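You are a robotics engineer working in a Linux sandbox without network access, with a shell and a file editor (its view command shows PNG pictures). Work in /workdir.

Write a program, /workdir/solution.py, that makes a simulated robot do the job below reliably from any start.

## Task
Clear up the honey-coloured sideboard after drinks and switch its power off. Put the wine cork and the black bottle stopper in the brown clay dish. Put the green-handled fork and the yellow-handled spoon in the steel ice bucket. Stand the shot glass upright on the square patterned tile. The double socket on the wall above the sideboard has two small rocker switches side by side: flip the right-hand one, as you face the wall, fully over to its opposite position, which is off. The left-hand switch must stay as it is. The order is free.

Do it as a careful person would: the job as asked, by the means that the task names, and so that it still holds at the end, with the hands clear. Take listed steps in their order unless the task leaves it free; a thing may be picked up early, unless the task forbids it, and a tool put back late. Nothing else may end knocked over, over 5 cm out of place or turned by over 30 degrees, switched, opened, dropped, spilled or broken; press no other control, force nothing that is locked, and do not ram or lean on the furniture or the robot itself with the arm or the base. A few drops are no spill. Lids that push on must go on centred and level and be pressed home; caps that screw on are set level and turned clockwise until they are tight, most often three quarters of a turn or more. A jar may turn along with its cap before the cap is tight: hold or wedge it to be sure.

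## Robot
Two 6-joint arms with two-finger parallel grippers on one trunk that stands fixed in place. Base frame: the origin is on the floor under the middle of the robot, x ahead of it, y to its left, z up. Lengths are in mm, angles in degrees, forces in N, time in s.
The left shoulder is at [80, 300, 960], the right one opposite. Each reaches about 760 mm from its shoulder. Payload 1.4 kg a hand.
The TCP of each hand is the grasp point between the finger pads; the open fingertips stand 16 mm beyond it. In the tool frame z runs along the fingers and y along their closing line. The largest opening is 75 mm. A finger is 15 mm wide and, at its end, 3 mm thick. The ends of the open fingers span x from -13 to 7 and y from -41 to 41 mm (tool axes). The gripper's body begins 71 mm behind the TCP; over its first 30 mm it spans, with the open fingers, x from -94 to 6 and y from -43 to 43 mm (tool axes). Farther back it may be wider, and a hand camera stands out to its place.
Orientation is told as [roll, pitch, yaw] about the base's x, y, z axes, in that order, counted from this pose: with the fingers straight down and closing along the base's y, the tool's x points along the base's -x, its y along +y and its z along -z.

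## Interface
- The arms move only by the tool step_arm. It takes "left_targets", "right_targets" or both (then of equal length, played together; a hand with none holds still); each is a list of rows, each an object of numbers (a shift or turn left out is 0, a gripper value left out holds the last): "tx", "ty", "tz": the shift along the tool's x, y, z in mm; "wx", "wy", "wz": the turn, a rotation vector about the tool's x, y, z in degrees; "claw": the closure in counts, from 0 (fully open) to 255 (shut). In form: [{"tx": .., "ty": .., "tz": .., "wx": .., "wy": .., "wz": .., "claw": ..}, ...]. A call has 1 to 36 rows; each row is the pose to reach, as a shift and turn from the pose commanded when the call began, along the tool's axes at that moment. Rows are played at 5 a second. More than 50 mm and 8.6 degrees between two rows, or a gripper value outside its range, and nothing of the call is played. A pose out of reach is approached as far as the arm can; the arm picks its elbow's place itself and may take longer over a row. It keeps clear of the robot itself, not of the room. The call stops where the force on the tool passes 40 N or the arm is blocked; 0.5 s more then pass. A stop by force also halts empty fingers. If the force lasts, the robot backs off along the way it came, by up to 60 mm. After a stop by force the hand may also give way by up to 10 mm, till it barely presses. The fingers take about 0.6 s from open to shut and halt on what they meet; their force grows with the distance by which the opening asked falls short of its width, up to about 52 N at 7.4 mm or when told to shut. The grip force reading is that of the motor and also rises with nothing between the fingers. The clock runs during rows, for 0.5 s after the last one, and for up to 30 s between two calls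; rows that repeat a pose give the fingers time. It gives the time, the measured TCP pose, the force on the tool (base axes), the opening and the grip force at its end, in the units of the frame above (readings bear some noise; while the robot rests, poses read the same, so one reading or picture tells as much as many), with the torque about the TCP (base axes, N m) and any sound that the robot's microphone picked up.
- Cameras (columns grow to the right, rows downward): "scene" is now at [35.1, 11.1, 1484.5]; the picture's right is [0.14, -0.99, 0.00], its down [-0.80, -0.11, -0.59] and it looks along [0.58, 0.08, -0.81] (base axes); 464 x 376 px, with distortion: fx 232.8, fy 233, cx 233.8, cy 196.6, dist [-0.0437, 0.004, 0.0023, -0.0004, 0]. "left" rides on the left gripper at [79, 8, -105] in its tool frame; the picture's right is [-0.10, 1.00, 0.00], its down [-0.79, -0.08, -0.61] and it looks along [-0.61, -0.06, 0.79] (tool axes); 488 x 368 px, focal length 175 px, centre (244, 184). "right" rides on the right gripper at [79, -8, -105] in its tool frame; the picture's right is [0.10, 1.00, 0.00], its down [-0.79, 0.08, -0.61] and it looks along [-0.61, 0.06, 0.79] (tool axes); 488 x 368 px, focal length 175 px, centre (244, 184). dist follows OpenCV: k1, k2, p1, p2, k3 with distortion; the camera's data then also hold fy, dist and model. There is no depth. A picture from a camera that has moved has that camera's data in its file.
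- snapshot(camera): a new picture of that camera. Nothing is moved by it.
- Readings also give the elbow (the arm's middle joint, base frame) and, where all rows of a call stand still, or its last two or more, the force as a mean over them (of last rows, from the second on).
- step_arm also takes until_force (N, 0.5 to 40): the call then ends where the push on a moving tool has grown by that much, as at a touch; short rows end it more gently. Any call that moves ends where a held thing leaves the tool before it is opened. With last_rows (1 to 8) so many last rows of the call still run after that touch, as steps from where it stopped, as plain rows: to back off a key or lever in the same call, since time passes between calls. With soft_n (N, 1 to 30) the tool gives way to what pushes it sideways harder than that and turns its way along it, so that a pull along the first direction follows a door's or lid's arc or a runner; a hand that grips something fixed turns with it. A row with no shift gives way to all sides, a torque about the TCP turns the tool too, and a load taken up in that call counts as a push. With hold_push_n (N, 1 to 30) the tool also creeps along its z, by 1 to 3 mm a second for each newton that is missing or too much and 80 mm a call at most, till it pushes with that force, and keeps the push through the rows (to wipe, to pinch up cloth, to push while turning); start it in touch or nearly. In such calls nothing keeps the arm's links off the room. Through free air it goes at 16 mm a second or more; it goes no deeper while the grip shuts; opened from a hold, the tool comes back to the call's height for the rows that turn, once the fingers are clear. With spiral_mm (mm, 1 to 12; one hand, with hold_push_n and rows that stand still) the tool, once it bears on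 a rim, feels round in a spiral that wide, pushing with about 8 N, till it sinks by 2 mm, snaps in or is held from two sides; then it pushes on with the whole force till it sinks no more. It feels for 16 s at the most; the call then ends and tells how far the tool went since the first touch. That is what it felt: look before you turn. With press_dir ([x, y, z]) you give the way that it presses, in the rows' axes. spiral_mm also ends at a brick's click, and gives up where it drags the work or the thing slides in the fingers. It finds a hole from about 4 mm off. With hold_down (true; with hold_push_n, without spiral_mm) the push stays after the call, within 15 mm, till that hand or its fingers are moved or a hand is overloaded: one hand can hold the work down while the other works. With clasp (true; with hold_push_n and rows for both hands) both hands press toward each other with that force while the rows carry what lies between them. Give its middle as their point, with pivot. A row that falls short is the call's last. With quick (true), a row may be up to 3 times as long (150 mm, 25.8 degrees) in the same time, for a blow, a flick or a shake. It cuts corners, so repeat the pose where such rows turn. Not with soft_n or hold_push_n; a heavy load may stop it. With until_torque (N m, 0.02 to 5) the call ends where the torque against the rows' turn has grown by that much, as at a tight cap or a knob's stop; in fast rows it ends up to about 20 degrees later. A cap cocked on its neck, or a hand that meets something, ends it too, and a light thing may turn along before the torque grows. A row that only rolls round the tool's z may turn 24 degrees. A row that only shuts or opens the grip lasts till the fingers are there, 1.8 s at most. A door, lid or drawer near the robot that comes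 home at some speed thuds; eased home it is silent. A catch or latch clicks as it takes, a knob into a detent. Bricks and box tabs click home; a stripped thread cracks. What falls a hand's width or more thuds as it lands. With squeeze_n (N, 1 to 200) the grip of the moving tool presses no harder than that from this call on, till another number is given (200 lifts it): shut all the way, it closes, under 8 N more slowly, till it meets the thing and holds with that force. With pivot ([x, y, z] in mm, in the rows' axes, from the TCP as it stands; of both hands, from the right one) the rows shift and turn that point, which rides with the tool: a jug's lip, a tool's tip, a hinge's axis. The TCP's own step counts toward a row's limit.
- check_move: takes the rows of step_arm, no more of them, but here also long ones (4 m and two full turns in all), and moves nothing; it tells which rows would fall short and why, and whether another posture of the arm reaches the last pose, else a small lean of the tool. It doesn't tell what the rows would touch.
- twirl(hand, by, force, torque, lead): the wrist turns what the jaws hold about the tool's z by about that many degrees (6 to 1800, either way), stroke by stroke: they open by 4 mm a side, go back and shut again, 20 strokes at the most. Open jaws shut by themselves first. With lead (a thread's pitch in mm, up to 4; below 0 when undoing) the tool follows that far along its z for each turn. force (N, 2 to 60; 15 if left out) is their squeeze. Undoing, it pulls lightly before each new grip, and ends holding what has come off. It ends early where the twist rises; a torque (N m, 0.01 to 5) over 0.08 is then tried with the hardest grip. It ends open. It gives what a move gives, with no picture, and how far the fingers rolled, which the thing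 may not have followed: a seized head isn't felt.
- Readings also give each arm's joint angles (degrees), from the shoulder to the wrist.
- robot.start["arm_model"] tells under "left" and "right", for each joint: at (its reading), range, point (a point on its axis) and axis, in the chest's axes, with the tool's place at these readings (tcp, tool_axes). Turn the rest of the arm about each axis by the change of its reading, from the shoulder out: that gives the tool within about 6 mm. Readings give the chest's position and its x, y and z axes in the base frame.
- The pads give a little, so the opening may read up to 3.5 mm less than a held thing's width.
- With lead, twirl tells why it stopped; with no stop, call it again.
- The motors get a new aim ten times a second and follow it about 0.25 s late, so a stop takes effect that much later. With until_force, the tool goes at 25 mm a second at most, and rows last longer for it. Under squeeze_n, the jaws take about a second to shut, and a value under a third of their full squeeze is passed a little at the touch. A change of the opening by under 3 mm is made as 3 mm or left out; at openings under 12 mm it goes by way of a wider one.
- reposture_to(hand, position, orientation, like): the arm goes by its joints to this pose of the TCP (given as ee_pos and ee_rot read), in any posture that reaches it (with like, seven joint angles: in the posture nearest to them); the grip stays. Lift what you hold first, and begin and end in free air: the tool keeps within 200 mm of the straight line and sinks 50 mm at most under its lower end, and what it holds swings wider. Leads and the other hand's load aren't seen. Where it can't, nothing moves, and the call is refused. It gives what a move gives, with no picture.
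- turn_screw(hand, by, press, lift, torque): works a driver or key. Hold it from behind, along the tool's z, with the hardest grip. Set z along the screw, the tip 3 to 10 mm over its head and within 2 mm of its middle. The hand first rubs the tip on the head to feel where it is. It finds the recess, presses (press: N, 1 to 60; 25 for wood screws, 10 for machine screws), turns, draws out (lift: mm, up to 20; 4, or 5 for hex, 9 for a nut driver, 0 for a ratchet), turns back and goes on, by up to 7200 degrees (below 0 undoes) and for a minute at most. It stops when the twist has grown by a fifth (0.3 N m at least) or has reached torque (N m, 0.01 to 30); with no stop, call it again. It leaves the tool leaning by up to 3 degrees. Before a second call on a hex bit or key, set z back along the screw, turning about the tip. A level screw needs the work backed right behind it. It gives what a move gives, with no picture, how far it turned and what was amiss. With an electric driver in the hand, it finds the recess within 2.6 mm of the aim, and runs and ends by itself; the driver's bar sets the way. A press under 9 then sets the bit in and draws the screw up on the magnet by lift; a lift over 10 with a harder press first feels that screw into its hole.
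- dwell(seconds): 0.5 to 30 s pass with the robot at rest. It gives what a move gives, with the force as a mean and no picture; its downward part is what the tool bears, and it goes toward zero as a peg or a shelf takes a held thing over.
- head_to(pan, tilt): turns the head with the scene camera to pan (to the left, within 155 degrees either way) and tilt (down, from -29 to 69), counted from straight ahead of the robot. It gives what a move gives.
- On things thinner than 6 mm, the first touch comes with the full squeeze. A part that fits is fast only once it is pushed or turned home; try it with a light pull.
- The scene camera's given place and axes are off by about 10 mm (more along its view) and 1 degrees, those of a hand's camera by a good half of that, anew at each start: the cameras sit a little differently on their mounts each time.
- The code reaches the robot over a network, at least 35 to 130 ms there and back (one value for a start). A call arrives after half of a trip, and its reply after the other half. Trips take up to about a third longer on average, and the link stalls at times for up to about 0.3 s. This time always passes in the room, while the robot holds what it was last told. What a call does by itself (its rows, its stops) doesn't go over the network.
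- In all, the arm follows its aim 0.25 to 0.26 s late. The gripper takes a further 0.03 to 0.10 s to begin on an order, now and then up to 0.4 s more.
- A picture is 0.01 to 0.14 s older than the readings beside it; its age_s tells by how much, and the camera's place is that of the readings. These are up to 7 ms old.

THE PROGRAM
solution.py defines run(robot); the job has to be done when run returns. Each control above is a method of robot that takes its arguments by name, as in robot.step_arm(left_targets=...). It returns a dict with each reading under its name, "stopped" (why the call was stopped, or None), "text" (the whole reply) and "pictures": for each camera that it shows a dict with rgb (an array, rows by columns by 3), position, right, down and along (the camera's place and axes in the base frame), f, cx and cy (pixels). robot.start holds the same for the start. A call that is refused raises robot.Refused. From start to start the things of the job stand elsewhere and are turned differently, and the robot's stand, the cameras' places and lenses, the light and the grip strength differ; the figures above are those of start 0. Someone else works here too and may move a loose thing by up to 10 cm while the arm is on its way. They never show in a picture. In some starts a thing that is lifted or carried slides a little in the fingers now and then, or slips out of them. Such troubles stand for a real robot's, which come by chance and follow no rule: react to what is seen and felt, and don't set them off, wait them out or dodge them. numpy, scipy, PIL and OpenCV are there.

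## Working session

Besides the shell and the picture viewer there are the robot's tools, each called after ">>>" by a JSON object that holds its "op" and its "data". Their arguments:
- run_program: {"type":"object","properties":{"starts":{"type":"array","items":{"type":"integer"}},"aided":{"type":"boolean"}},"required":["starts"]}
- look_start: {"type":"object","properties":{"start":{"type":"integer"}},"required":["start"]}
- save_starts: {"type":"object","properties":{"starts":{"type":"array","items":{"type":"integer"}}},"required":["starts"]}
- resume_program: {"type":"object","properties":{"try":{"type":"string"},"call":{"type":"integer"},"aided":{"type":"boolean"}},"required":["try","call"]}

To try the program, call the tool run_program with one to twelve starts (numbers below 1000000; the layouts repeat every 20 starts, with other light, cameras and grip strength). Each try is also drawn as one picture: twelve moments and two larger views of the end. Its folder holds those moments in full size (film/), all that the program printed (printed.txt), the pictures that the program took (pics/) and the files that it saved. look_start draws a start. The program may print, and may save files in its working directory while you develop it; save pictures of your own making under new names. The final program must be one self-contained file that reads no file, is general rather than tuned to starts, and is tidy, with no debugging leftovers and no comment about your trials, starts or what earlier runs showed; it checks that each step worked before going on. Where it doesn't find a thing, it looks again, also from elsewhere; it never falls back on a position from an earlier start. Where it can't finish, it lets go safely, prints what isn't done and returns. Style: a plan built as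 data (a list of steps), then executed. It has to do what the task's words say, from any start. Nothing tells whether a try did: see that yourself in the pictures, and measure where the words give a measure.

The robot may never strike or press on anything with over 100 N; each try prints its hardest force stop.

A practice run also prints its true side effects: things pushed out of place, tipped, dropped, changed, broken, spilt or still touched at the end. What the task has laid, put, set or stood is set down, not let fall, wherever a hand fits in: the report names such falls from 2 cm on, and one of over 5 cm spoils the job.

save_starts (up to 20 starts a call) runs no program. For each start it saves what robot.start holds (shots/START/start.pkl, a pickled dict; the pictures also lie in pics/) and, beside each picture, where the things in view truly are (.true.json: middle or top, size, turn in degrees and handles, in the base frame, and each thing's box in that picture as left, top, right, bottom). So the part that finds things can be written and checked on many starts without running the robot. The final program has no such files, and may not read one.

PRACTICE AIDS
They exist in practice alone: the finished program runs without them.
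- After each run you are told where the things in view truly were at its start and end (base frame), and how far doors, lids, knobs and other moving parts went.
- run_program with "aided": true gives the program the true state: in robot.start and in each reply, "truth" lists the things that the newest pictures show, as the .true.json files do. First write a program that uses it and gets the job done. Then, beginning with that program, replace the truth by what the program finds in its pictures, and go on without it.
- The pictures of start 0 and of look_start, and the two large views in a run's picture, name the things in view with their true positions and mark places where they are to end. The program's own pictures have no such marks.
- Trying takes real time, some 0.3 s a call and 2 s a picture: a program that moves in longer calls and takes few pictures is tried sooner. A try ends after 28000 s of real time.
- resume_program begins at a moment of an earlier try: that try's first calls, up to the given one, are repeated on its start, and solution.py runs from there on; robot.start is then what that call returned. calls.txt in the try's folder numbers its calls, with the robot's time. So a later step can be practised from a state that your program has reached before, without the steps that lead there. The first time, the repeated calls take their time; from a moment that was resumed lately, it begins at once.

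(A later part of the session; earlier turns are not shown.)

```bash
cd /workdir && cat src/30_see.py src/35_socket.py src/40_arm.py
```

```text
# ---------------------------------------------------------------- finding the things

CLUTTER_HEIGHT = 260.0


def ramp(values, zero, one):
    return np.clip((values - zero) / (one - zero), 0, 1)


def likeness(colour, shade, red, yellow):
    """How much pixels with these tints look like the colour, from 0 to 1."""
    dull = ramp(np.abs(red), 0.5, 0.3) * ramp(np.abs(yellow), 0.55, 0.35)
    if colour == 'clay':
        return ramp(red, 0.2, 0.42) * ramp(red - 0.75 * yellow, 0.05, 0.18) * ramp(shade, -0.15, -0.45)
    if colour == 'black':
        return ramp(shade, -0.55, -1.15) * dull
    if colour == 'dim':
        return ramp(shade, -0.2, -0.9) * dull
    if colour == 'cork':
        tan = ramp(red, 0.06, 0.16) * ramp(yellow, 0.04, 0.14) * ramp(red + yellow, 0.8, 0.6) * ramp(shade, -1.4, -1)
        return ndimage.grey_opening(tan, 3)
    if colour == 'green':
        return ramp(red, -0.08, -0.3)
    if colour == 'yellow':
        return ramp(yellow - 1.5 * red, 0.04, 0.18) * ramp(yellow, 0.2, 0.5) * ramp(red, -0.05, 0.08)
    if colour == 'steel':
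        return ramp(np.hypot(shade / 3, np.hypot(red, np.minimum(yellow, 0))), 0.03, 0.09) * dull
    if colour == 'glaze':
        return ramp(red - 0.3 * yellow, 0.025, 0.07) * ramp(red + yellow, 0.45, 0.25) * ramp(shade, -1.2, -0.8)
    if colour == 'blue':
        return ramp(shade + yellow, -0.2, -0.55) * dull
    if colour == 'clear':
        return ramp(shade, -0.7, -0.1)
    return ramp(shade, -0.05, -0.6)


def drum(low, high, low_radius, high_radius):
    ring = heading(np.arange(0, 360, 15.0))
    return np.r_[ring * low_radius + low * UP, ring * high_radius + high * UP]


def solid(kind, first, last):
    return kind.rings[first:last + 1, ::4].reshape(-1, 3)


# For each kind: the score it must reach, and its marks as colour, weight and the convex solids that have the colour.
LOOKS = {
    DISH: (0.4, [('clay', 1, [solid(DISH, 0, 2)])]),
    BUCKET: (0.27, [('dim', 0.5, [drum(116, 117, 51, 51)]), ('edge', 0.5, [drum(116, 117, 53, 53)])]),
    TILE: (0.35, [('glaze', 0.7, [solid(TILE, 0, 1)]), ('blue', 0.3, [drum(8, 8, 15, 15)])]),
    STOPPER: (0.4, [('black', 1, [solid(STOPPER, 1, 4), solid(STOPPER, 4, 5)])]),
    FORK: (0.35, [('green', 0.75, [solid(FORK, 0, 2)]), ('steel', 0.25, [solid(FORK, 2, 4), solid(FORK, 4, 6)])]),
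    SPOON: (0.35, [('yellow', 0.75, [solid(SPOON, 0, 2)]), ('steel', 0.25, [solid(SPOON, 2, 4), solid(SPOON, 4, 8)])]),
    CORK: (0.4, [('cork', 1, [solid(CORK, 1, 4)])]),
    GLASS: (0.23, [('dark', 0.7, [drum(-18, 27.5, 18, 22)]), ('clear', 0.3, [drum(-5, 12, 10, 10)])]),
}


def main_mark(kind):
    points = np.concatenate(LOOKS[kind][1][0][2])
    return (points.min(0) + points.max(0)) / 2


def body(thing):
    """The thing as convex solids."""
    if thing.kind is BUCKET:
        return [carry(thing.pose, drum(0, 117, 40, 58))]
    return [carry(thing.pose, points) for _, _, solids in LOOKS[thing.kind][1] for points in solids]


def turned(thing, angle):
    """The thing turned about the vertical through its main mark."""
    mark = carry(thing.pose, [main_mark(thing.kind)])[0]
    return Thing(thing.kind, pose(mark, about(2, angle)) @ pose(-mark) @ thing.pose)


def outline(view, solids):
    """Points round the silhouette of the solids, and for each the outward direction in the picture."""
    hulls = [points[cv2.convexHull(view.project(points).astype(np.float32), returnPoints=False)[:, 0]] for points in solids]
    polygons = [view.project(hull) for hull in hulls]
    lengths = [np.r_[0, np.cumsum(np.linalg.norm(np.roll(p, -1, 0) - p, axis=1))] for p in polygons]
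    spacing, points, ways = sum(length[-1] for length in lengths) / 48 + 1e-6, [], []
    for hull, length, polygon in zip(hulls, lengths, polygons):
        places = np.arange(spacing / 2, length[-1], spacing)
        on, before, after = (np.column_stack([np.interp(places + shift * spacing, length[:-1], column, period=length[-1])
                                              for column in hull.T]) for shift in (0, -0.3, 0.3))
        free = [all(other is polygon or cv2.pointPolygonTest(other.astype(np.float32), pixel, True) < -0.5
                    for other in polygons) for pixel in view.project(on).tolist()]
        points.append(on[free])
        ways.append(unit(view.project(after) - view.project(before))[free][:, ::-1] * [1, -1])
    return np.concatenate(points), np.concatenate(ways)


def silhouette(view, solids, margin=0):
    """The pixels that the convex solids cover."""
    mask = np.zeros(view.hidden.shape, np.uint8)
    for points in solids:
        pixels = view.project(points[(points - view.eye) @ view.pose[:3, 2] > 0])
        if len(pixels):
            cv2.fillConvexPoly(mask, cv2.convexHull(np.rint(np.clip(pixels, -3000, 3000)).astype(np.int32)), 1)
    return cv2.dilate(mask, np.ones((2 * margin + 1,) * 2, np.uint8)) > 0


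def hide_hand(view, tool, opening, load):
    solids = [box([-94, 6], [-50, 50], [-160, -60])]
    for side in (-1, 1):
        cuts = [box([back, 7], side * (opening / 2 + np.array([0, thickness])), [z]) for z, back, thickness in FINGER]
        solids += [np.r_[near, far] for near, far in zip(cuts, cuts[1:])]
    if load:
        solids += body(load)
    view.hidden |= silhouette(view, [carry(tool, points) for points in solids], 3)


def hide_arm(view, bones, tool):
    joints = np.r_[bones, carry(tool, [[-44, 0, -160]])][:, None] + box(*[[-40, 40]] * 3)
    camera = carry(tool, np.r_[box([66, 92], [-20, 20], [-120, -90]), [[-15, 0, -150]]])
    view.hidden |= silhouette(view, [camera, *np.concatenate([joints[:-1], joints[1:]], 1)], 6)


def floor_under(position, kind, things):
    """The height on which a thing at this position rests."""
    for holder, radius in ((DISH, 55), (TILE, 45)):
        if kind not in FLOORS and holder in things and np.linalg.norm((things[holder].position - position)[:2]) < radius:
            return TOP + FLOORS[holder]
    return TOP


class Sight:
    """Finds things in one view by how well their outlines part their own colours from the surroundings."""

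    CELL = 4.0

    def __init__(self, view, mat):
        self.view, self.mat, self.maps, self.clear = view, mat, {}, ~view.hidden
        smooth = cv2.GaussianBlur(view.rgb, (0, 0), 0.7)
        self.tints = np.moveaxis(tints(smooth), -1, 0)
        bare, size = looks_like_mat(smooth) & self.clear, int(100 * view.focal[0] / max(view.eye[2] - TOP, 150))
        lighting, cover = (ndimage.uniform_filter(part, size) for part in (self.tints[0] * bare, 1.0 * bare))
        self.tints[0] -= lighting / (cover + 0.05)
        self.cells = mat.point(*np.meshgrid(np.arange(-30, MAT_DEPTH + 60, self.CELL),
                                            np.arange(-120, MAT_LENGTH, self.CELL), indexing='ij'))

    def map(self, colour):
        if colour not in self.maps:
            self.maps[colour] = cv2.GaussianBlur(likeness(colour, *self.tints).astype(np.float32), (0, 0), 0.6)
        return self.maps[colour]

    def scores(self, thing, shifts, blur):
        """For each shift of the thing: the evidence along its outline, and the share of that which is in view."""
        view, evidence, share = self.view, 0, 0
        reach = max(1.4, blur * view.focal[0] / np.linalg.norm(thing.position - view.eye))
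        for colour, weight, solids in LOOKS[thing.kind][1]:
            points, outward = outline(view, [carry(thing.pose, points) for points in solids])
            if not len(points):
                continue
            pixels, step = view.project(points + shifts[:, None]), reach * outward
            if colour == 'edge':
                across, along = (np.abs(sample(self.tints[0], pixels + way) - sample(self.tints[0], pixels - way))
                                 for way in (step, step[:, ::-1] * [1, -1]))
                signs = (across - along) / (across + along + 0.2)
            else:
                signs = sample(self.map(colour), pixels - step) - sample(self.map(colour), pixels + step)
            shown = view.shows(pixels - step) & view.shows(pixels + step)
            evidence, share = evidence + weight * (signs * shown).mean(1), share + weight * shown.mean(1)
        return evidence + 0 * shifts[:, 0], share + 0 * shifts[:, 0]

    def best_near(self, things, span, step, blur):
        """The best of the things, each tried at shifts up to the span: score, share in view and thing."""
        shifts = box(*[np.arange(-span, span + 0.01, step)] * 2, [0])
        best = (-np.inf,)
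        for thing in things:
            evidence, share = self.scores(thing, shifts, blur)
            i = evidence.argmax()
            if evidence[i] > best[0]:
                best = evidence[i], share[i], Thing(thing.kind, shifted(thing.pose, shifts[i]))
        return best[0] / max(best[1], 0.1), best[1], best[2]

    def refine(self, thing, span=15):
        for span, step, blur, angle in ((span, 3, 3.5, 6), (3, 1, 1.5, 2), (1, 0.5, 0, 0.7)):
            angles = [0] if thing.standing and not thing.kind.square else angle * np.arange(-2, 3)
            score, share, thing = self.best_near([turned(thing, angle) for angle in angles], span, step, blur)
        return score, share, thing

    def likely_spots(self, kind):
        """The few points where the kind's main colour stands out most."""
        height = carry(kind.resting(np.zeros(3), about(1, kind.tilts[0])), [main_mark(kind)])[0, 2]
        pixels = self.view.project(self.cells + height * UP)
        shown = self.view.shows(pixels)
        flat = sample(self.map(LOOKS[kind][1][0][0]), pixels) * shown
        size = (0.5 * kind.half_widths.max() + 3) / self.CELL
        peaks = ndimage.gaussian_filter(flat, size) - ndimage.gaussian_filter(flat, 2.2 * size)
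        peaks = (peaks * (peaks == ndimage.maximum_filter(peaks, 9)) * shown * self.plausibility(self.cells)).ravel()
        order = np.argsort(-peaks)[:6]
        return self.cells.reshape(-1, 3)[order[peaks[order] > max(0.03, 0.25 * peaks.max())]] + height * UP

    def plausibility(self, points):
        return 0.5 + 0.5 * ramp(self.mat.border_distance(points), -15, 5)

    def fits_at(self, kind, spot, things):
        """For each way in which the kind can rest, its best fit near the spot: score, share in view and thing."""
        floor = floor_under(spot, kind, things)
        for tilt in kind.tilts:
            yaws = np.arange(0, 90, 15) if kind.square else [0] if tilt % 180 == 0 else np.arange(0, 360, 15)
            axes = about(2, np.array(yaws, float)) @ about(1, tilt)
            poses = kind.resting((spot - axes @ main_mark(kind)) * [1, 1, 0] + floor * UP, axes)
            rough = self.best_near([Thing(kind, p) for p in poses], 16, 4, 3.5)[2]
            for angle in (0, 180)[:1 + kind.flat]:
                score, share, thing = self.refine(turned(rough, angle), 6)
                yield score * (1 if tilt == kind.tilts[0] else 0.8) * self.plausibility(thing.position), share, thing

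    def find(self, kind, things):
        """The best fit of the kind anywhere in the view, or None; the place where it was last seen is favoured."""
        spots, fits, last = list(self.likely_spots(kind)), [], things.get(kind)
        if last and self.share(last) > 0.3:
            mark = carry(last.pose, [main_mark(kind)])[0]
            spots = [mark] + [spot for spot in spots if np.linalg.norm(spot - mark) > 10]
        for spot in spots:
            for score, share, thing in self.fits_at(kind, spot, things):
                if last and thing.distance(last) < 10:
                    score *= 1.25
                if score >= LOOKS[kind][0] and share > 0.45 and not clashes(thing, things):
                    fits.append((score * min(share, 0.8), thing))
        return max(fits, key=lambda fit: fit[0])[1] if fits else None

    def follow(self, thing):
        """The thing measured anew close to where it is thought to be, or None."""
        if self.share(thing) > 0.3:
            score, share, thing = self.refine(thing)
            return thing if score >= 0.85 * LOOKS[thing.kind][0] and share > 0.4 else None

    def share(self, thing):
        return self.scores(thing, np.zeros((1, 3)), 0)[1][0]

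    def shows_well(self, thing):
        """Whether the view is a close one from well above the thing."""
        way = self.view.eye - carry(thing.pose, [main_mark(thing.kind)])[0]
        return np.linalg.norm(way) < 400 and unit(way)[2] > 0.48 and self.share(thing) > 0.7

    def measure(self, things, sought=(), followed=()):
        """The things that this view shows: the sought kinds anywhere, the others near where they were."""
        seen = {}
        for kind in KINDS:
            known = things | seen
            if kind is GLASS and DISH in known:
                self.view.hidden |= silhouette(self.view, body(known[DISH]), 1)
            thing = None
            if kind in sought:
                thing = self.find(kind, known)
            elif kind in things and (kind in followed or self.shows_well(things[kind])):
                thing = self.follow(things[kind])
            if thing:
                seen[kind] = thing
            if kind not in (DISH, TILE) and (thing or (kind in things and kind not in sought)):
                self.view.hidden |= silhouette(self.view, body(thing or things[kind]))
        return seen

    def cutlery_in(self, bucket):
        """The kinds of cutlery whose handles show in the bucket's opening."""
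        opening = silhouette(self.view, [carry(bucket.pose, drum(116, 117, 50, 50))]) & self.clear
        pixel_area = (np.linalg.norm(bucket.position + 117 * UP - self.view.eye) / self.view.focal[0]) ** 2
        return {kind for kind in (FORK, SPOON) if (self.map(LOOKS[kind][1][0][0])[opening] > 0.6).sum() * pixel_area > 120}

    def find_clutter(self, things):
        """Columns of points over each group of large objects on the mat that are not among the things."""
        pixels = self.view.project(self.cells)
        shade, red, yellow = (sample(tint, pixels) for tint in self.tints)
        explained = silhouette(self.view, [carry(thing.pose, thing.kind.corners) for thing in things.values()])
        counted = self.view.shows(pixels) & (self.mat.border_distance(self.cells) > 4) & ~sample(explained, pixels)
        foreign = counted & ((shade > 0.25) | (shade < -0.7) | (np.abs(red) > 0.075) | (np.abs(yellow) > 0.14))
        area, filled = (ndimage.uniform_filter(1.0 * mask, 19) for mask in (counted, foreign))
        large = foreign & ndimage.maximum_filter((area > 0.65) & (filled > 0.8 * area), 23)
        labels, count = ndimage.label(ndimage.maximum_filter(large, 21))
        groups = []
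        for label in range(1, count + 1):
            hull = cv2.convexHull(np.argwhere(large & (labels == label))[:, ::-1].astype(np.int32))
            base = self.cells[::3, ::3][cv2.fillConvexPoly(np.zeros(labels.shape), hull, 1)[::3, ::3] > 0]
            groups.append(np.concatenate([base + height * UP for height in np.linspace(0, CLUTTER_HEIGHT, 11)]))
        return groups


def clashes(thing, things):
    """Whether the thing would be where the bucket stands, or one holder in another."""
    return any(np.linalg.norm((other.position - thing.position)[:2]) < (85 if thing.kind in FLOORS else 45)
               for kind, other in things.items()
               if kind is not thing.kind and (kind is BUCKET or (kind in FLOORS and thing.kind in FLOORS)))


# ---------------------------------------------------------------- finding the socket

# Parts of the socket in the mat's axes, counted from the point midway between the pivots of its rockers.
PLATE_MIDDLE, PLATE_SIZE = np.array([8, 0, -28]), np.array([144, 93])
PIN_HOLES = np.array([(4.5, y, -37.3) for y in (-42.4, -23.4, 23.4, 42.4)])
RIGHT_ROCKER = np.array([-4.0, -15, 0])


def find_socket(view, mat):
    """Roughly where the socket is, or None: the patch of its size on the wall that is bluer than all round it."""
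    step = 3.0
    blueness = -tints(view.rgb)[..., 1:].sum(-1).astype(np.float32)
    plate = cv2.GaussianBlur(np.pad(np.ones(np.rint(PLATE_SIZE[::-1] / step).astype(int), np.float32), 7), (0, 0), 1.5)
    fits = []
    for wall in MAT_DEPTH + np.arange(20, 200, 10):
        cells = mat.point(wall, *np.meshgrid(np.arange(-500, MAT_LENGTH, step), np.arange(120, 520, step)))
        pixels = view.project(cells)
        flat = cv2.GaussianBlur(sample(blueness, pixels) - 2 * ~view.shows(pixels), (0, 0), 1).astype(np.float32)
        _, score, _, (u, v) = cv2.minMaxLoc(cv2.matchTemplate(flat, plate, cv2.TM_CCOEFF_NORMED))
        fits.append((score, cells[v:v + plate.shape[0], u:u + plate.shape[1]].mean((0, 1))))
    score, middle = max(fits, key=lambda fit: fit[0])
    return middle - mat.frame[:3, :3] @ PLATE_MIDDLE if score > 0.8 else None


def find_pin_holes(view, mat, near):
    """Exactly where the socket is, or None, from its four pin holes in a close view."""
    shade = tints(view.rgb)[..., 0].astype(np.float32)
    dark = cv2.GaussianBlur(shade, (0, 0), 4) - cv2.GaussianBlur(shade, (0, 0), 1)
    holes = PIN_HOLES @ mat.frame[:3, :3].T
    trials = near + box(np.arange(-60, 61, 3), *[np.arange(-45, 46, 1.5)] * 2)
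    scores = sample(dark * ~view.hidden, view.project(trials[:, None] + holes)).min(1)
    if scores.max() < 0.1:
        return None
    guess = trials[scores.argmax()]
    pixels = view.project(guess + holes)
    for _ in range(3):
        windows = pixels[:, None] + box(*[np.arange(-3, 3.1, 0.5)] * 2, [0])[:, :2]
        weights = np.maximum(sample(dark, windows), 0)[..., None] ** 2
        pixels = (windows * weights).sum(1) / weights.sum(1)
    fit = least_squares(lambda socket: (view.project(socket + holes) - pixels).ravel(), guess)
    return fit.x if np.abs(fit.fun).max() < 1.5 else None


def raised_half(view, mat, socket):
    """1 if the upper half of the right-hand rocker stands out, else -1; told from below by its shaded underside."""
    depths = np.arange(-8, 7, 0.1)
    points = box(depths, RIGHT_ROCKER[1] + np.arange(-4, 5), [-11]) @ mat.frame[:3, :3].T + socket
    profile = np.log(sample(view.rgb[..., 2], view.project(points)).reshape(len(depths), -1).mean(1) + 4)
    return 1 if depths[ndimage.gaussian_filter1d(profile, 6, order=1).argmin()] > 0.9 else -1


# ---------------------------------------------------------------- moving an arm

BRISK, STEADY, GENTLE = 32.0, 22.0, 10.0           # mm from row to row
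TUCKED = np.array([0, -25, 100, 75, 0, 0.0])


class Arm:
    """Moves one arm along joint paths, makes up for its friction and knows where it is."""

    BACKLASH = 0.14

    def __init__(self, robot, side):
        self.robot, self.side = robot, side
        self.linkage = Linkage(robot.start, side)
        self.parked = TUCKED + [65 if side == 'left' else -65, 0, 0, 0, 0, 0]
        self.friction = np.array([0.3, 0.7, 0.7, 0.5, 0.3, 0.3])
        self.aim, self.calibrated, self.balance = None, False, ColourBalance()
        self.read(robot.start)
        self.aim_known = True

    def read(self, reply):
        axes = Rotation.from_euler('xyz', reply[f'{self.side}_ee_rot'], degrees=True).as_matrix() @ FINGERS_DOWN
        self.joints = self.linkage.nominal_joints(pose(reply[f'{self.side}_ee_pos'], axes))
        if self.aim is None or reply.get('stopped'):
            self.aim, self.aim_known = self.joints.copy(), False
        self.joints[0] -= np.clip(self.aim[0] - self.joints[0], -self.BACKLASH, self.BACKLASH)
        self.opening = reply[f'{self.side}_opening']
        self.force = np.array(reply.get(f'{self.side}_mean force', reply[f'{self.side}_force']))
        self.clicked = 'click' in str(reply.get('heard', ''))
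        self.reply = reply

    @property
    def tool(self):
        return self.linkage.tool(self.joints)

    def play(self, aims, opening=None, **options):
        """Sends one call whose rows are the tool poses for these joint aims."""
        steps = inverse(self.linkage.nominal_tool(self.aim)) @ self.linkage.nominal_tool(np.array(aims))
        claw = {} if opening is None else {'claw': int(np.clip(255 * (1 - opening / FULL_OPEN), 0, 255))}
        rows = [dict(zip(('tx', 'ty', 'tz', 'wx', 'wy', 'wz'), map(float, row)), **claw)
                for row in np.c_[steps[:, :3, 3], turn_vector(steps[:, :3, :3])]]
        try:
            reply = self.robot.step_arm(**{f'{self.side}_targets': rows}, **options)
        except self.robot.Refused as refusal:
            raise Setback(f'a move was refused: {refusal}') from refusal
        self.aim = aims[-1]
        self.read(reply)
        if reply['stopped']:
            raise Setback(f'the {self.side} arm stopped: {reply["stopped"]}')

    def paced(self, waypoints, pace):
        """The path from here through the waypoints, cut into rows that start and end softly."""
        corners = np.vstack([self.joints, waypoints])
        path = np.concatenate([np.linspace(a, b, 20) for a, b in zip(corners, corners[1:])])
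        tools = self.linkage.nominal_tool(path)
        steps = inverse(tools[:-1]) @ tools[1:]
        rows = np.max([np.linalg.norm(steps[:, :3, 3], axis=1) / pace,
                       np.linalg.norm(turn_vector(steps[:, :3, :3]), axis=1) / min(pace / 4, 6.5),
                       np.abs(np.diff(path, axis=0)).max(1) / min(pace / 4, 6.5)], axis=0)
        progress = np.r_[0, np.cumsum(rows + 1e-9)]
        count = int(progress[-1] + 2)
        speeds = np.minimum(1, np.minimum(np.arange(count) + 1, count - np.arange(count)) / 2)
        times = np.r_[0, np.cumsum(speeds)] * progress[-1] / speeds.sum()
        return np.column_stack([np.interp(times, progress, column) for column in path.T])

    def move(self, waypoints, pace=BRISK, opening=None):
        """Follows the waypoints; each joint's aim leads by what its friction holds it back."""
        if np.isnan(waypoints).any():
            raise Setback(f'the {self.side} arm cannot reach')
        path = self.paced(waypoints, pace)
        lead, aims = self.aim - self.joints, []
        for before, here in zip(path, path[1:]):
            swung = np.clip(lead + 12 * (here - before), -self.friction, self.friction)
            lead = np.where((here - before) * (swung - lead) > 0, swung, lead)
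            aims.append(here + lead)
        for part in np.array_split([*aims, aims[-1]], len(aims) // 24 + 1):
            self.play(part, opening)
        lag, last = self.aim - self.joints, path[-1] - path[max(len(path) - 4, 0)]
        if self.aim_known:
            self.friction = np.where((np.abs(last) > 0.5) & (lag * last > 0), np.minimum(np.abs(lag), 1.6), self.friction)

    def glide(self, tool, pace=GENTLE):
        """Moves the tool along a straight line."""
        step = inverse(self.tool) @ tool
        parts = np.linspace(0, 1, 6)[1:, None]
        self.move(self.linkage.joints(self.tool @ pose(parts * step[:3, 3], turn(parts * turn_vector(step[:3, :3])))), pace)

    def settle(self, tool, tolerance=1.2):
        """Glides to the pose and corrects what is left."""
        for _ in range(4):
            self.glide(tool)
            miss = inverse(tool) @ self.tool
            if np.linalg.norm(miss[:3, 3]) < tolerance and np.linalg.norm(turn_vector(miss[:3, :3])) < 1.5:
                return

    def grip(self, opening, squeeze=200):
        self.play([self.aim] * 3, opening, squeeze_n=squeeze)

    def retake_aim(self):
        """After a stop the commanded pose is only roughly known; this sets it anew. For free air only."""
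        if self.aim_known:
            return
        tool = self.linkage.nominal_tool(self.aim)
        angles = Rotation.from_matrix(tool[:3, :3] @ FINGERS_DOWN).as_euler('xyz', degrees=True)
        try:
            reply = self.robot.reposture_to(hand=self.side, position=tool[:3, 3].tolist(), orientation=angles.tolist(),
                                            like=list(self.reply[f'{self.side}_joint angles']))
        except self.robot.Refused:
            return
        self.aim_known = True
        self.read(reply)

    def balls(self, joints, opening, load=None):
        """Hand, load and links as balls (..., n, 4) at these joint values."""
        tools = self.linkage.tool(joints)
        hand = hand_balls(opening) if load is None else np.r_[hand_balls(opening), load]
        bones = self.linkage.bones(joints)
        parts = np.linspace(0, 1, 5)[:, None]
        links = bones[..., 1:2, :] * parts + bones[..., 2:, :] * (1 - parts)
        return np.concatenate([placed_balls(tools, hand), np.insert(links, 3, 62, axis=-1)], -2)
```

```bash
cd /workdir && cat src/50_plan.py src/60_job.py
```

```text
# ---------------------------------------------------------------- planning grasps, placings and routes

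HOVER = 70.0                             # how far the hand waits behind a grasp, for a close look
LEAST_GAP = 2.0
PAD_MIDDLE = -2.0                        # along the tool's x


@dataclass(frozen=True)
class Grasps:
    """Tool poses that take a thing, with the thing's pose in the tool's frame and what speaks against each."""
    tools: np.ndarray
    in_hand: np.ndarray
    costs: np.ndarray

    def __getitem__(self, which):
        return Grasps(self.tools[which], self.in_hand[which], self.costs[which])


@dataclass(frozen=True)
class Place:
    """Spots for a thing with what speaks against each, the height of their rim, and how it is to lie there."""
    spots: np.ndarray
    costs: np.ndarray
    rim: float
    manner: object


@dataclass(frozen=True)
class Transfer:
    """The tool's poses at the grasp, above the place and at the place."""
    arm: Arm
    grasp: np.ndarray
    in_hand: np.ndarray
    over: np.ndarray
    down: np.ndarray
    cost: float


def tilt_of(vectors):
    return np.degrees(np.arccos(np.clip(vectors[..., 2], -1, 1)))


def within(values, limit, scale):
    return np.where(np.abs(values) <= limit, (values / scale) ** 2, np.inf)


def shortfall(values, enough, scale):
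    return (np.maximum(enough - values, 0) / scale) ** 2


def as_usual(kind, axes):
    """Manner: just as the thing usually rests."""
    roll = tilt_of(-axes[..., 0]) % 180 if kind.flat else 0
    return within(tilt_of(axes[..., 2]) - kind.tilts[0], 5, 3) + within(wrap(2 * roll) / 2, 5, 3)


def any_way(kind, axes):
    """Manner: at best as the thing can rest, but it may also topple a little."""
    return within(np.abs(tilt_of(axes[..., 2])[..., None] - kind.tilts[:1 + (kind is STOPPER)]).min(-1), 50, 10)


def head_down(kind, axes):
    """Manner: on its head end, leaning a little."""
    return within(tilt_of(-axes[..., 2]) - 20, 15, 8)


def tool_axes(headings, tilts, slants):
    """Fingers that close across the heading, tilted toward it and slanted sideways."""
    return about(2, headings) @ about(0, slants) @ about(1, -tilts) @ FINGERS_DOWN


def backed(tools, distance):
    return tools @ pose([0, 0, -distance])


def open_width(kind):
    return min(kind.grip_width + (20 if kind.flat else 32), FULL_OPEN)


def release_width(kind):
    return kind.grip_width + 14


def lift_for_fingertips(tools, opening, floor):
    """How far the tools have to rise for the fingertips to stay above the floor."""
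    corners = [(x, y * (opening / 2 + 3), 16) for x in (-4, 6) for y in (-1, 1)]
    return np.maximum(floor - carry(tools, corners)[..., 2].min(-1), 0)


def reach_cost(arm, stations):
    """Joint values for series of tool poses (n, stations), and what speaks against each series."""
    joints = arm.linkage.joints(stations)
    slack = np.minimum(arm.linkage.slack(joints), np.nan_to_num(joints[..., 2]) - 10).min(-1)
    twist = (np.nan_to_num(joints[..., 4:]) ** 2 / [60 ** 2, 130 ** 2]).sum(-1).max(-1)
    return joints, np.where(slack > 3, shortfall(slack, 25, 10) + twist, np.inf)


def hand_gap(arm, joints, opening, space):
    """The least gap round the arm at any of the stations; only the fingers may come down to the sideboard."""
    balls = arm.balls(joints, opening)
    return np.minimum(space.gap_to_things(balls), space.gap_to_room(balls[..., balls[0, 0, :, 3] > 6, :]) + 6).min(-1)


def gap_cost(gaps):
    return np.where(gaps >= LEAST_GAP, shortfall(gaps, 12, 4), np.inf)


def plan_grasps(arm, thing, space):
    """The best grasp for each way in which the thing's axis can lie in the hand."""
    kind, tilts = thing.kind, np.arange(-37.5, 56, 7.5)
    if thing.standing:
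        headings, tilts, slants = combinations(np.arange(0, 360, 15), tilts, [0])
    else:
        headings, tilts, slants = combinations(bearing(thing.axis) + np.array([0, 180]), tilts,
                                               [-8, 0, 8] if kind.flat else [-24, -12, 0, 12, 24])
    axes = tool_axes(headings, tilts, slants)
    tools = pose(thing.position + kind.grip_place * thing.axis - axes @ [PAD_MIDDLE, 0, kind.grip_depth], axes)
    floor = carry(thing.pose, kind.corners)[:, 2].min() + (0 if kind.flat else 2)
    tools = shifted(tools, lift_for_fingertips(tools, open_width(kind), floor)[:, None] * UP)
    stations = np.stack([tools, *[backed(tools, d) for d in (15, 35, HOVER)], shifted(tools, 35 * UP)], 1)
    joints, costs = reach_cost(arm, stations)
    costs += ((tilts - 5) / 30) ** 2 + (slants / (5 if kind.flat else 12)) ** 2
    costs += np.abs(np.nan_to_num(joints[:, 3] - arm.joints)).max(1) / 200
    fit = np.isfinite(costs)
    if fit.any():
        costs[fit] += gap_cost(hand_gap(arm, joints[fit], open_width(kind), space))
    grasps = Grasps(tools, inverse(tools) @ thing.pose, costs)[np.argsort(costs)[:np.isfinite(costs).sum()]]
    return grasps[np.unique(np.rint(grasps.in_hand[:, :3, 2] * 20) + 0, axis=0, return_index=True)[1]]


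def plan_transfer(arm, kind, grasps, place, space):
    """The cheapest way to bring the thing to the place with one of the grasps, or None."""
    headings, tilts, slants = combinations(np.arange(0, 360, 15), np.arange(-37.5, 85, 7.5), np.arange(-45, 46, 15))
    held = tool_axes(headings, tilts, slants) @ grasps.in_hand[:, None, :3, :3]
    costs = grasps.costs[:, None] + place.manner(kind, held) + (slants / 20) ** 2
    grasp, attitude = np.repeat(np.nonzero(np.isfinite(costs)), len(place.spots), axis=1)
    spot = np.arange(len(grasp)) % len(place.spots)
    downs = kind.resting(place.spots[spot], held[grasp, attitude]) @ inverse(grasps.in_hand)[grasp]
    drops = lift_for_fingertips(downs, release_width(kind), place.spots[spot, 2])
    downs = shifted(downs, drops[:, None] * UP)
    costs = costs[grasp, attitude] + place.costs[spot] + within(drops, 12, 4) + reach_cost(arm, downs[:, None])[1]
    order, best = np.argsort(costs)[:np.isfinite(costs).sum()], None
    for some in np.array_split(order, len(order) // 250 + 1):
        if not len(some) or (best and costs[some[0]] > best.cost - 1.5):
            break
        rise = (place.rim + 22 - place.spots[spot[some], 2:]) * UP
        stations = np.stack([*[shifted(downs[some], part * rise) for part in (0, 0.25, 0.6, 1)],
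                             backed(downs[some], 20), backed(downs[some], 55)], 1)
        joints, reach = reach_cost(arm, stations)
        fit = np.isfinite(reach)
        if not fit.any():
            continue
        some, stations = some[fit], stations[fit]
        load = placed_balls(stations[:, :4] @ grasps.in_hand[grasp[some], None], thing_balls(kind))
        load[..., 2] = np.maximum(load[..., 2], place.spots[spot[some], 2, None, None] + 14)
        gaps = np.minimum(hand_gap(arm, joints[fit], release_width(kind), space), space.gap_to_things(load).min(-1))
        totals = costs[some] + reach[fit] / 2 + gap_cost(gaps)
        i = totals.argmin()
        if totals[i] < (best.cost if best else np.inf):
            chosen = grasps[grasp[some[i]]]
            best = Transfer(arm, chosen.tools, chosen.in_hand, stations[i, 3], stations[i, 0], totals[i])
    return best


def plan_press(arm, spot, inward, space):
    """The cost and the tool pose with which the leading edge of the shut fingers meets a spot on the wall."""
    headings, tilts = combinations(np.arange(-40, 41, 5), [70, 76, 102, 108, 114])
    axes = tool_axes(headings + bearing(inward), tilts, 0 * tilts)
    edges = np.c_[np.where(tilts > 90, 5.5, -3.5), 0 * tilts, np.full_like(tilts, 16)]
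    tools = pose(spot - (axes @ edges[..., None])[..., 0], axes)
    joints, costs = reach_cost(arm, np.stack([shifted(tools, depth * inward) for depth in (-HOVER, -30, 2)], 1))
    costs += (headings / 20) ** 2 + ((tilts - 90) / 25) ** 2
    fit = np.isfinite(costs)
    if fit.any():
        costs[fit] += gap_cost(space.gap_to_things(arm.balls(joints[fit], 0)).min(-1))
    return costs.min(), tools[costs.argmin()]


def plan_lookout(arm, point, space, opening, load=None):
    """The cost and the tool pose from which the hand's camera looks steeply down on the point, past the fingers."""
    tilts, rolls, distances, asides = combinations(np.arange(0, 56, 10), np.arange(-135, 136, 45), [180, 220, 260, 320],
                                                   [-0.35, 0.35])
    axes = tool_axes(bearing(point - arm.linkage.shoulder), tilts, 0) @ about(2, rolls)
    sights = unit(np.c_[np.full_like(asides, -0.3), asides, np.ones_like(asides)])
    tools = pose(point - (axes @ (arm.linkage.mount()[:3, 3] + distances[:, None] * sights)[..., None])[..., 0], axes)
    joints, costs = reach_cost(arm, tools[:, None])
    costs += within(tilt_of(-(axes @ sights[..., None])[..., 0]), 58, 25) + (distances / 220) ** 2
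    costs += (load is not None) * (rolls / 30) ** 2
    fit = np.isfinite(costs)
    if fit.any():
        balls = arm.balls(joints[fit, 0], opening, load)
        costs[fit] += gap_cost(np.minimum(space.gap_to_things(balls), space.gap_to_room(balls)) - 15)
    return costs.min(), tools[costs.argmin()]


def plan_route(arm, goal, space, opening, load=None):
    """Waypoints to the goal's joint values: the arm folds up on the way only as far as it has to."""
    if np.isnan(goal).any():
        raise Setback(f'the {arm.side} arm cannot reach')
    folding = np.array([0, 1, 1, 1, 0, 0])
    first, second = (part[:, None] for part in combinations(*[[0, 0.08, 0.18, 0.35, 0.6, 1]] * 2))
    corners = np.broadcast_arrays(arm.joints, arm.joints + first * folding * (TUCKED - arm.joints),
                                  goal + second * folding * (TUCKED - goal), goal)
    paths = np.concatenate([np.linspace(a, b, count, axis=1)
                            for a, b, count in zip(corners, corners[1:], (7, 24, 7))], 1)
    balls = arm.balls(paths, opening, load)
    gaps = np.minimum(space.gap_to_things(balls), space.gap_to_room(balls))
    tips = arm.linkage.tool(paths)[..., :3, 3]
    lengths = np.linalg.norm(np.diff(balls[..., :3], axis=1), axis=-1).max(-1)
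    strain = 1 + shortfall(gaps, 35 if load is None else 22, 6) + (load is not None) * (tips[..., 2] - TOP) / 100
    costs = np.where(gaps.min(1) >= np.minimum(gaps[:, [0, -1]].min(1) - 2, 6), (lengths * strain[:, 1:]).sum(1), np.inf)
    if not np.isfinite(costs.min()):
        raise Setback(f'the {arm.side} arm finds no free way')
    return np.array([corner[costs.argmin()] for corner in corners[1:]])


def rim_of(holder):
    return holder.position + holder.kind.places.max() * UP


def place_in(holder):
    """The place that the dish, the bucket or the tile offers."""
    floor = holder.position + FLOORS[holder.kind] * UP
    rim = rim_of(holder)[2]
    ring = heading(np.arange(0, 360, 45.0))
    if holder.kind is TILE:
        return Place(np.r_[[floor], floor + 10 * ring], np.r_[0, np.full(8, 3)], rim + 10, as_usual)
    if holder.kind is BUCKET:
        spots, costs = np.r_[[floor], floor + 12 * ring[::2]], np.r_[0, np.full(4, 0.5)]
        return Place(np.r_[spots, spots + 7 * UP], np.r_[costs, costs + 2], rim, head_down)
    return Place(np.r_[[floor], floor + 25 * ring], np.r_[8, 1.5 * ring[:, 0] ** 2], rim, any_way)


def place_on_mat(mat, space, wanted, pointing=None):
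    """Free spots on the mat near the wanted one; cutlery is to point roughly the given way."""
    spots = mat.point(*combinations(np.arange(70, 240, 30), np.arange(70, MAT_LENGTH, 30)))
    costs = (np.linalg.norm(spots - wanted, axis=1) / 90) ** 2 + shortfall(space.points.query(spots)[0], 80, 20)
    best = np.argsort(costs)[:20]

    def manner(kind, axes):
        if pointing is None or not kind.flat:
            return as_usual(kind, axes)
        return as_usual(kind, axes) + within(wrap(bearing(axes[..., 2]) - pointing), 95, 35)

    return Place(spots[best], costs[best], TOP + 15, manner)


# ---------------------------------------------------------------- looking, taking and setting down

# Hand poses from which an arm is calibrated: swing, reach, height, tilt, wrist yaw and roll.
CALIBRATION_POSES = [(10, 340, 200, 5, 0, 0), (-10, 400, 190, 20, 0, 90), (10, 420, 220, 35, -20, 55),
                     (0, 450, 200, 45, 0, 0), (-10, 420, 220, 35, 20, -55), (10, 400, 190, 20, 0, -90),
                     (-12, 350, 180, 0, 18, -30), (12, 440, 190, 25, -18, 30)]
SQUEEZE = 20.0


def is_near(tool, other, distance, angle):
    step = inverse(tool) @ other
    return np.linalg.norm(step[:3, 3]) < distance and np.linalg.norm(turn_vector(step[:3, :3])) < angle


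class Job:
    """The robot with all that it knows of the sideboard."""

    def __init__(self, robot):
        self.robot = robot
        self.arms = [Arm(robot, side) for side in ('left', 'right')]
        self.head_correction, self.head_balance = np.eye(4), ColourBalance()
        self.mat, self.socket, self.things, self.clutter = None, None, {}, []
        self.in_bucket, self.relaid = set(), set()
        self.raised_half, self.signs_of_flip = 0, 0
        self.working, self.load = None, None           # the arm that is out, and the thing in its tool's frame

    @property
    def ready_arms(self):
        return [arm for arm in self.arms if arm.calibrated]

    # ---- looking

    def picture(self, camera):
        return View(self.robot.snapshot(camera=camera)['pictures'][camera])

    def mat_points(self):
        if self.mat is None:
            return box(np.arange(350, 750, 10), np.arange(-300, 700, 10), [TOP])
        return self.mat.point(*combinations(np.arange(20, MAT_DEPTH - 10, 8), np.arange(20, MAT_LENGTH / 2, 8)))

    def head_view(self):
        view, arm = self.picture('scene'), self.working
        view.pose = view.stated @ self.head_correction
        if arm:
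            hide_hand(view, arm.tool, arm.opening, self.load)
            hide_arm(view, arm.linkage.bones(arm.joints), arm.tool)
        self.head_balance.apply(view, self.mat_points())
        return view

    def turn_head(self, point):
        way = point - self.robot.start['pictures']['scene']['position']
        self.robot.head_to(pan=float(bearing(way)), tilt=float(tilt_of(unit(way)) - 90))

    def hand_view(self, arm):
        """A picture from the arm's camera; the mat's edges in it improve the arm's calibration."""
        view, linkage = self.picture(arm.side), arm.linkage
        view.joints = arm.joints
        linkage.place_view(view)
        hide_hand(view, arm.tool, arm.opening, self.load)
        arm.balance.apply(view, self.mat_points())
        if arm.calibrated:
            linkage.sightings += [(view.joints, *sighting) for sighting in self.mat.sight_edges(view, 1.5)]
            linkage.learn(self.mat)
            linkage.place_view(view)
        return view

    def look(self, view, sought=(), followed=()):
        """Brings what is known of the things up to date with the view; gives those that it shows."""
        view.hidden |= silhouette(view, self.clutter, 2)
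        sight = Sight(view, self.mat)
        seen = sight.measure(self.things, sought, followed)
        self.things.update(seen)
        self.in_bucket -= set(seen)
        if BUCKET in seen:
            self.in_bucket |= sight.cutlery_in(seen[BUCKET]) - set(self.things) - {self.load and self.load.kind}
        return seen

    def survey(self):
        """With the hands out of the way, looks for everything anew."""
        self.park()
        view = self.head_view()
        sight = Sight(copy.deepcopy(view), self.mat)
        self.clutter = sight.find_clutter(self.things | sight.measure(self.things, FLOORS))
        self.look(view, KINDS)

    def look_down_on(self, point, sought):
        """Looks for the kinds with a hand's camera from above the point; gives the things seen."""
        arms = [self.working] if self.load else self.ready_arms
        plans = [(*plan_lookout(arm, point, self.space(), arm.opening, self.load_balls()), arm) for arm in arms]
        cost, tool, arm = min(plans, key=lambda plan: plan[0] - (plan[2] is self.working))
        if not np.isfinite(cost):
            return {}
        self.travel(arm, tool)
        return self.look(self.hand_view(arm), sought)

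    def search(self, kind, holder):
        """Looks from above for a thing that the head camera misses: in its holder first, then all over the mat."""
        points = list(self.mat.point(*combinations([110, 260], np.arange(60, 700, 190))))
        if holder in self.things:
            points.insert(0, rim_of(self.things[holder]))
        for point in points:
            if kind in self.things or kind in self.in_bucket:
                return
            self.look_down_on(point, [kind])

    def find_sideboard(self):
        """Tucks the arms away and finds the mat, turning the head if need be."""
        for arm in self.arms:
            arm.move([TUCKED, arm.parked], opening=FULL_OPEN)
        for pan, tilt in ((5, 50), (25, 45), (-15, 45), (45, 50), (-35, 50)):
            self.robot.head_to(pan=pan, tilt=tilt)
            view = self.head_view()
            self.mat = find_mat(view)
            if self.mat:
                self.turn_head(self.mat.point(MAT_DEPTH, 250))
                self.head_correction = head_correction([view, self.head_view()], self.mat)
                self.socket = find_socket(self.head_view(), self.mat)
                return
        raise Setback('the sideboard is not in sight')

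    def search_socket(self):
        for along in (0, -300, 300, 600):
            if self.socket is None:
                self.turn_head(self.mat.point(MAT_DEPTH, along, 250))
                self.socket = find_socket(self.head_view(), self.mat)
                self.turn_head(self.mat.point(MAT_DEPTH, 250))
        if self.socket is None:
            raise Setback('the socket is not in sight')

    def look_at_socket(self, arm):
        """Measures the socket anew and tells which half of the right-hand rocker stands out."""
        view = self.hand_view(arm)
        socket = find_pin_holes(view, self.mat, self.socket)
        if socket is None:
            raise Setback('the socket is not where it seemed to be')
        self.socket = socket
        return raised_half(view, self.mat, socket)

    def calibrate(self, arm):
        linkage, views = arm.linkage, []
        middle = bearing(self.mat.point(120, 170) - linkage.shoulder)
        for swing, reach, height, tilt, yaw, roll in CALIBRATION_POSES:
            spot = linkage.shoulder * [1, 1, 0] + reach * heading(middle + swing) + (TOP + height) * UP
            tool = pose(spot, tool_axes(middle + swing, tilt, yaw) @ about(2, roll))
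            if linkage.slack(linkage.joints(tool)) > 2:
                self.travel(arm, tool, FULL_OPEN)
                views.append(self.hand_view(arm))
        tips = find_fingertips(views, views[0].project(carry(linkage.tool(views[0].joints), linkage.SIGHTED_TIPS)))
        linkage.tips = None if tips is None else views[0].rays(tips)
        for tolerance in (9, 2):
            linkage.sightings = []
            for view in views:
                linkage.place_view(view)
                linkage.sightings += [(view.joints, *sighting) for sighting in self.mat.sight_edges(view, tolerance)]
            linkage.learn(self.mat)
        arm.calibrated = len(linkage.sightings) >= 16
        if not arm.calibrated:
            raise Setback(f'the {arm.side} hand camera does not find the edges of the mat')

    # ---- moving

    def space(self, without=None):
        wall = MAT_DEPTH + 60 if self.socket is None else self.mat.local(self.socket)[0]
        return Space(self.mat, wall, [thing for thing in self.things.values() if thing.kind is not without], self.clutter)

    def load_balls(self):
        return self.load and placed_balls(self.load.pose, thing_balls(self.load.kind))

    def travel(self, arm, tool, opening=None):
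        if self.working is not arm:
            self.park()
        self.working = arm
        route = plan_route(arm, arm.linkage.joints(tool), self.space(), max(opening or 0, arm.opening), self.load_balls())
        arm.move(route, STEADY if self.load else BRISK, opening)
        self.check_hold()

    def park(self):
        arm = self.working
        if arm:
            arm.move(plan_route(arm, arm.parked, self.space(), arm.opening))
            self.working = None
            arm.retake_aim()

    def withdraw(self):
        """Draws the hand straight back and up, as far as it can reach."""
        arm = self.working
        for away in (lambda tool: backed(tool, 30), lambda tool: shifted(tool, 35 * UP)):
            if arm.linkage.slack(arm.linkage.joints(away(arm.tool))) > 0:
                arm.glide(away(arm.tool), STEADY)

    # ---- taking and setting down

    def thing(self, kind):
        if kind not in self.things:
            raise Setback(f'the {kind.name} is not in sight')
        return self.things[kind]

    def lose(self, kind):
        self.things.pop(kind, None)
        return Setback(f'the {kind.name} is not where it was')

    def best_transfer(self, kind, place, arms):
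        thing, transfers = self.thing(kind), []
        for arm in arms:
            transfers.append(plan_transfer(arm, kind, plan_grasps(arm, thing, self.space()), place, self.space(kind)))
        return min(filter(None, transfers), key=lambda transfer: transfer.cost, default=None)

    def approach(self, arm, kind, place):
        """Brings the open hand behind the thing, following it if it has been moved; gives the transfer that suits."""
        for attempt in range(5):
            transfer = self.best_transfer(kind, place(), [arm])
            if not transfer:
                raise Setback(f'no way to take the {kind.name}')
            if attempt and is_near(arm.tool, backed(transfer.grasp, HOVER), 20, 16):
                return transfer
            self.travel(arm, backed(transfer.grasp, HOVER), open_width(kind))
            if kind not in self.look(self.hand_view(arm), [kind]):
                raise self.lose(kind)
        raise Setback(f'the {kind.name} does not stay put')

    def take(self, arm, kind, place):
        """Takes the thing with a grasp that suits the place it is meant for."""
        transfer = self.approach(arm, kind, place)
        before = self.things[kind]
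        arm.settle(backed(transfer.grasp, HOVER), 4)
        arm.settle(backed(transfer.grasp, 30))
        if kind not in self.look(self.hand_view(arm), followed=[kind]) or self.things[kind].distance(before) > 10:
            raise Setback(f'the {kind.name} has moved')
        arm.settle(self.things[kind].pose @ inverse(transfer.in_hand))
        arm.grip(0, SQUEEZE)
        in_hand = inverse(arm.tool) @ self.things.pop(kind).pose
        if not kind.grip_width / 2 < arm.opening < kind.grip_width + 6:
            raise Setback(f'the fingers missed the {kind.name}')
        self.load = Thing(kind, shifted(transfer.in_hand, (in_hand - transfer.in_hand)[:3, 3] * [1, 0, 1]))
        arm.glide(shifted(arm.tool, 35 * UP))
        self.check_hold()

    def check_hold(self):
        if self.load and self.working.opening < self.load.kind.grip_width / 3:
            kind, self.load = self.load.kind, None
            raise Setback(f'the {kind.name} slipped out')

    def stays_put(self, holder):
        """Makes sure, with a full hand, where the dish or the tile is; tells whether it has stayed where it was."""
        before = self.thing(holder)
        if not (holder in self.look(self.hand_view(self.working), followed=[holder])
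                or holder in self.look(self.head_view(), [holder])
                or holder in self.look_down_on(rim_of(before), [holder])):
            raise self.lose(holder)
        return self.things[holder].distance(before) < 8

    def set_down(self, place, holder=None):
        """Carries the load to the place, lowers it there and lets go."""
        arm, kind = self.working, self.load.kind
        if holder is BUCKET and BUCKET not in self.look_down_on(rim_of(self.thing(BUCKET)), [BUCKET]):
            raise self.lose(BUCKET)
        for _ in range(4):
            transfer = plan_transfer(arm, kind, Grasps(arm.tool[None], self.load.pose[None], np.zeros(1)), place(), self.space())
            if not transfer:
                raise Setback(f'no way to set the {kind.name} down')
            self.travel(arm, transfer.over)
            if holder in (None, BUCKET):
                break
            before = self.thing(holder).position
            if self.stays_put(holder) and is_near(arm.tool, transfer.over, 20, 12):
                shift = self.things[holder].position - before
                transfer = replace(transfer, over=shifted(transfer.over, shift), down=shifted(transfer.down, shift))
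                break
        else:
            raise Setback(f'the place for the {kind.name} does not stay put')
        arm.settle(transfer.over, 3)
        self.check_hold()
        arm.settle(transfer.down)
        self.check_hold()
        arm.grip(release_width(kind))
        self.load = None
        if holder is not BUCKET:
            self.things[kind] = Thing(kind, arm.tool @ transfer.in_hand)
        arm.glide(backed(arm.tool, 55))
        if holder is not BUCKET and kind not in self.look(self.hand_view(arm), [kind]):
            del self.things[kind]

    def recover(self):
        """After a setback: sets down what is still held and draws the hand back."""
        arm = self.working
        if arm and self.load and arm.opening > self.load.kind.grip_width / 3:
            self.set_down(lambda: place_on_mat(self.mat, self.space(), arm.tool[:3, 3]))
        elif arm:
            self.load = None
            if arm.opening < 50:
                arm.grip(max(arm.opening + 14, 30))
            self.withdraw()
```

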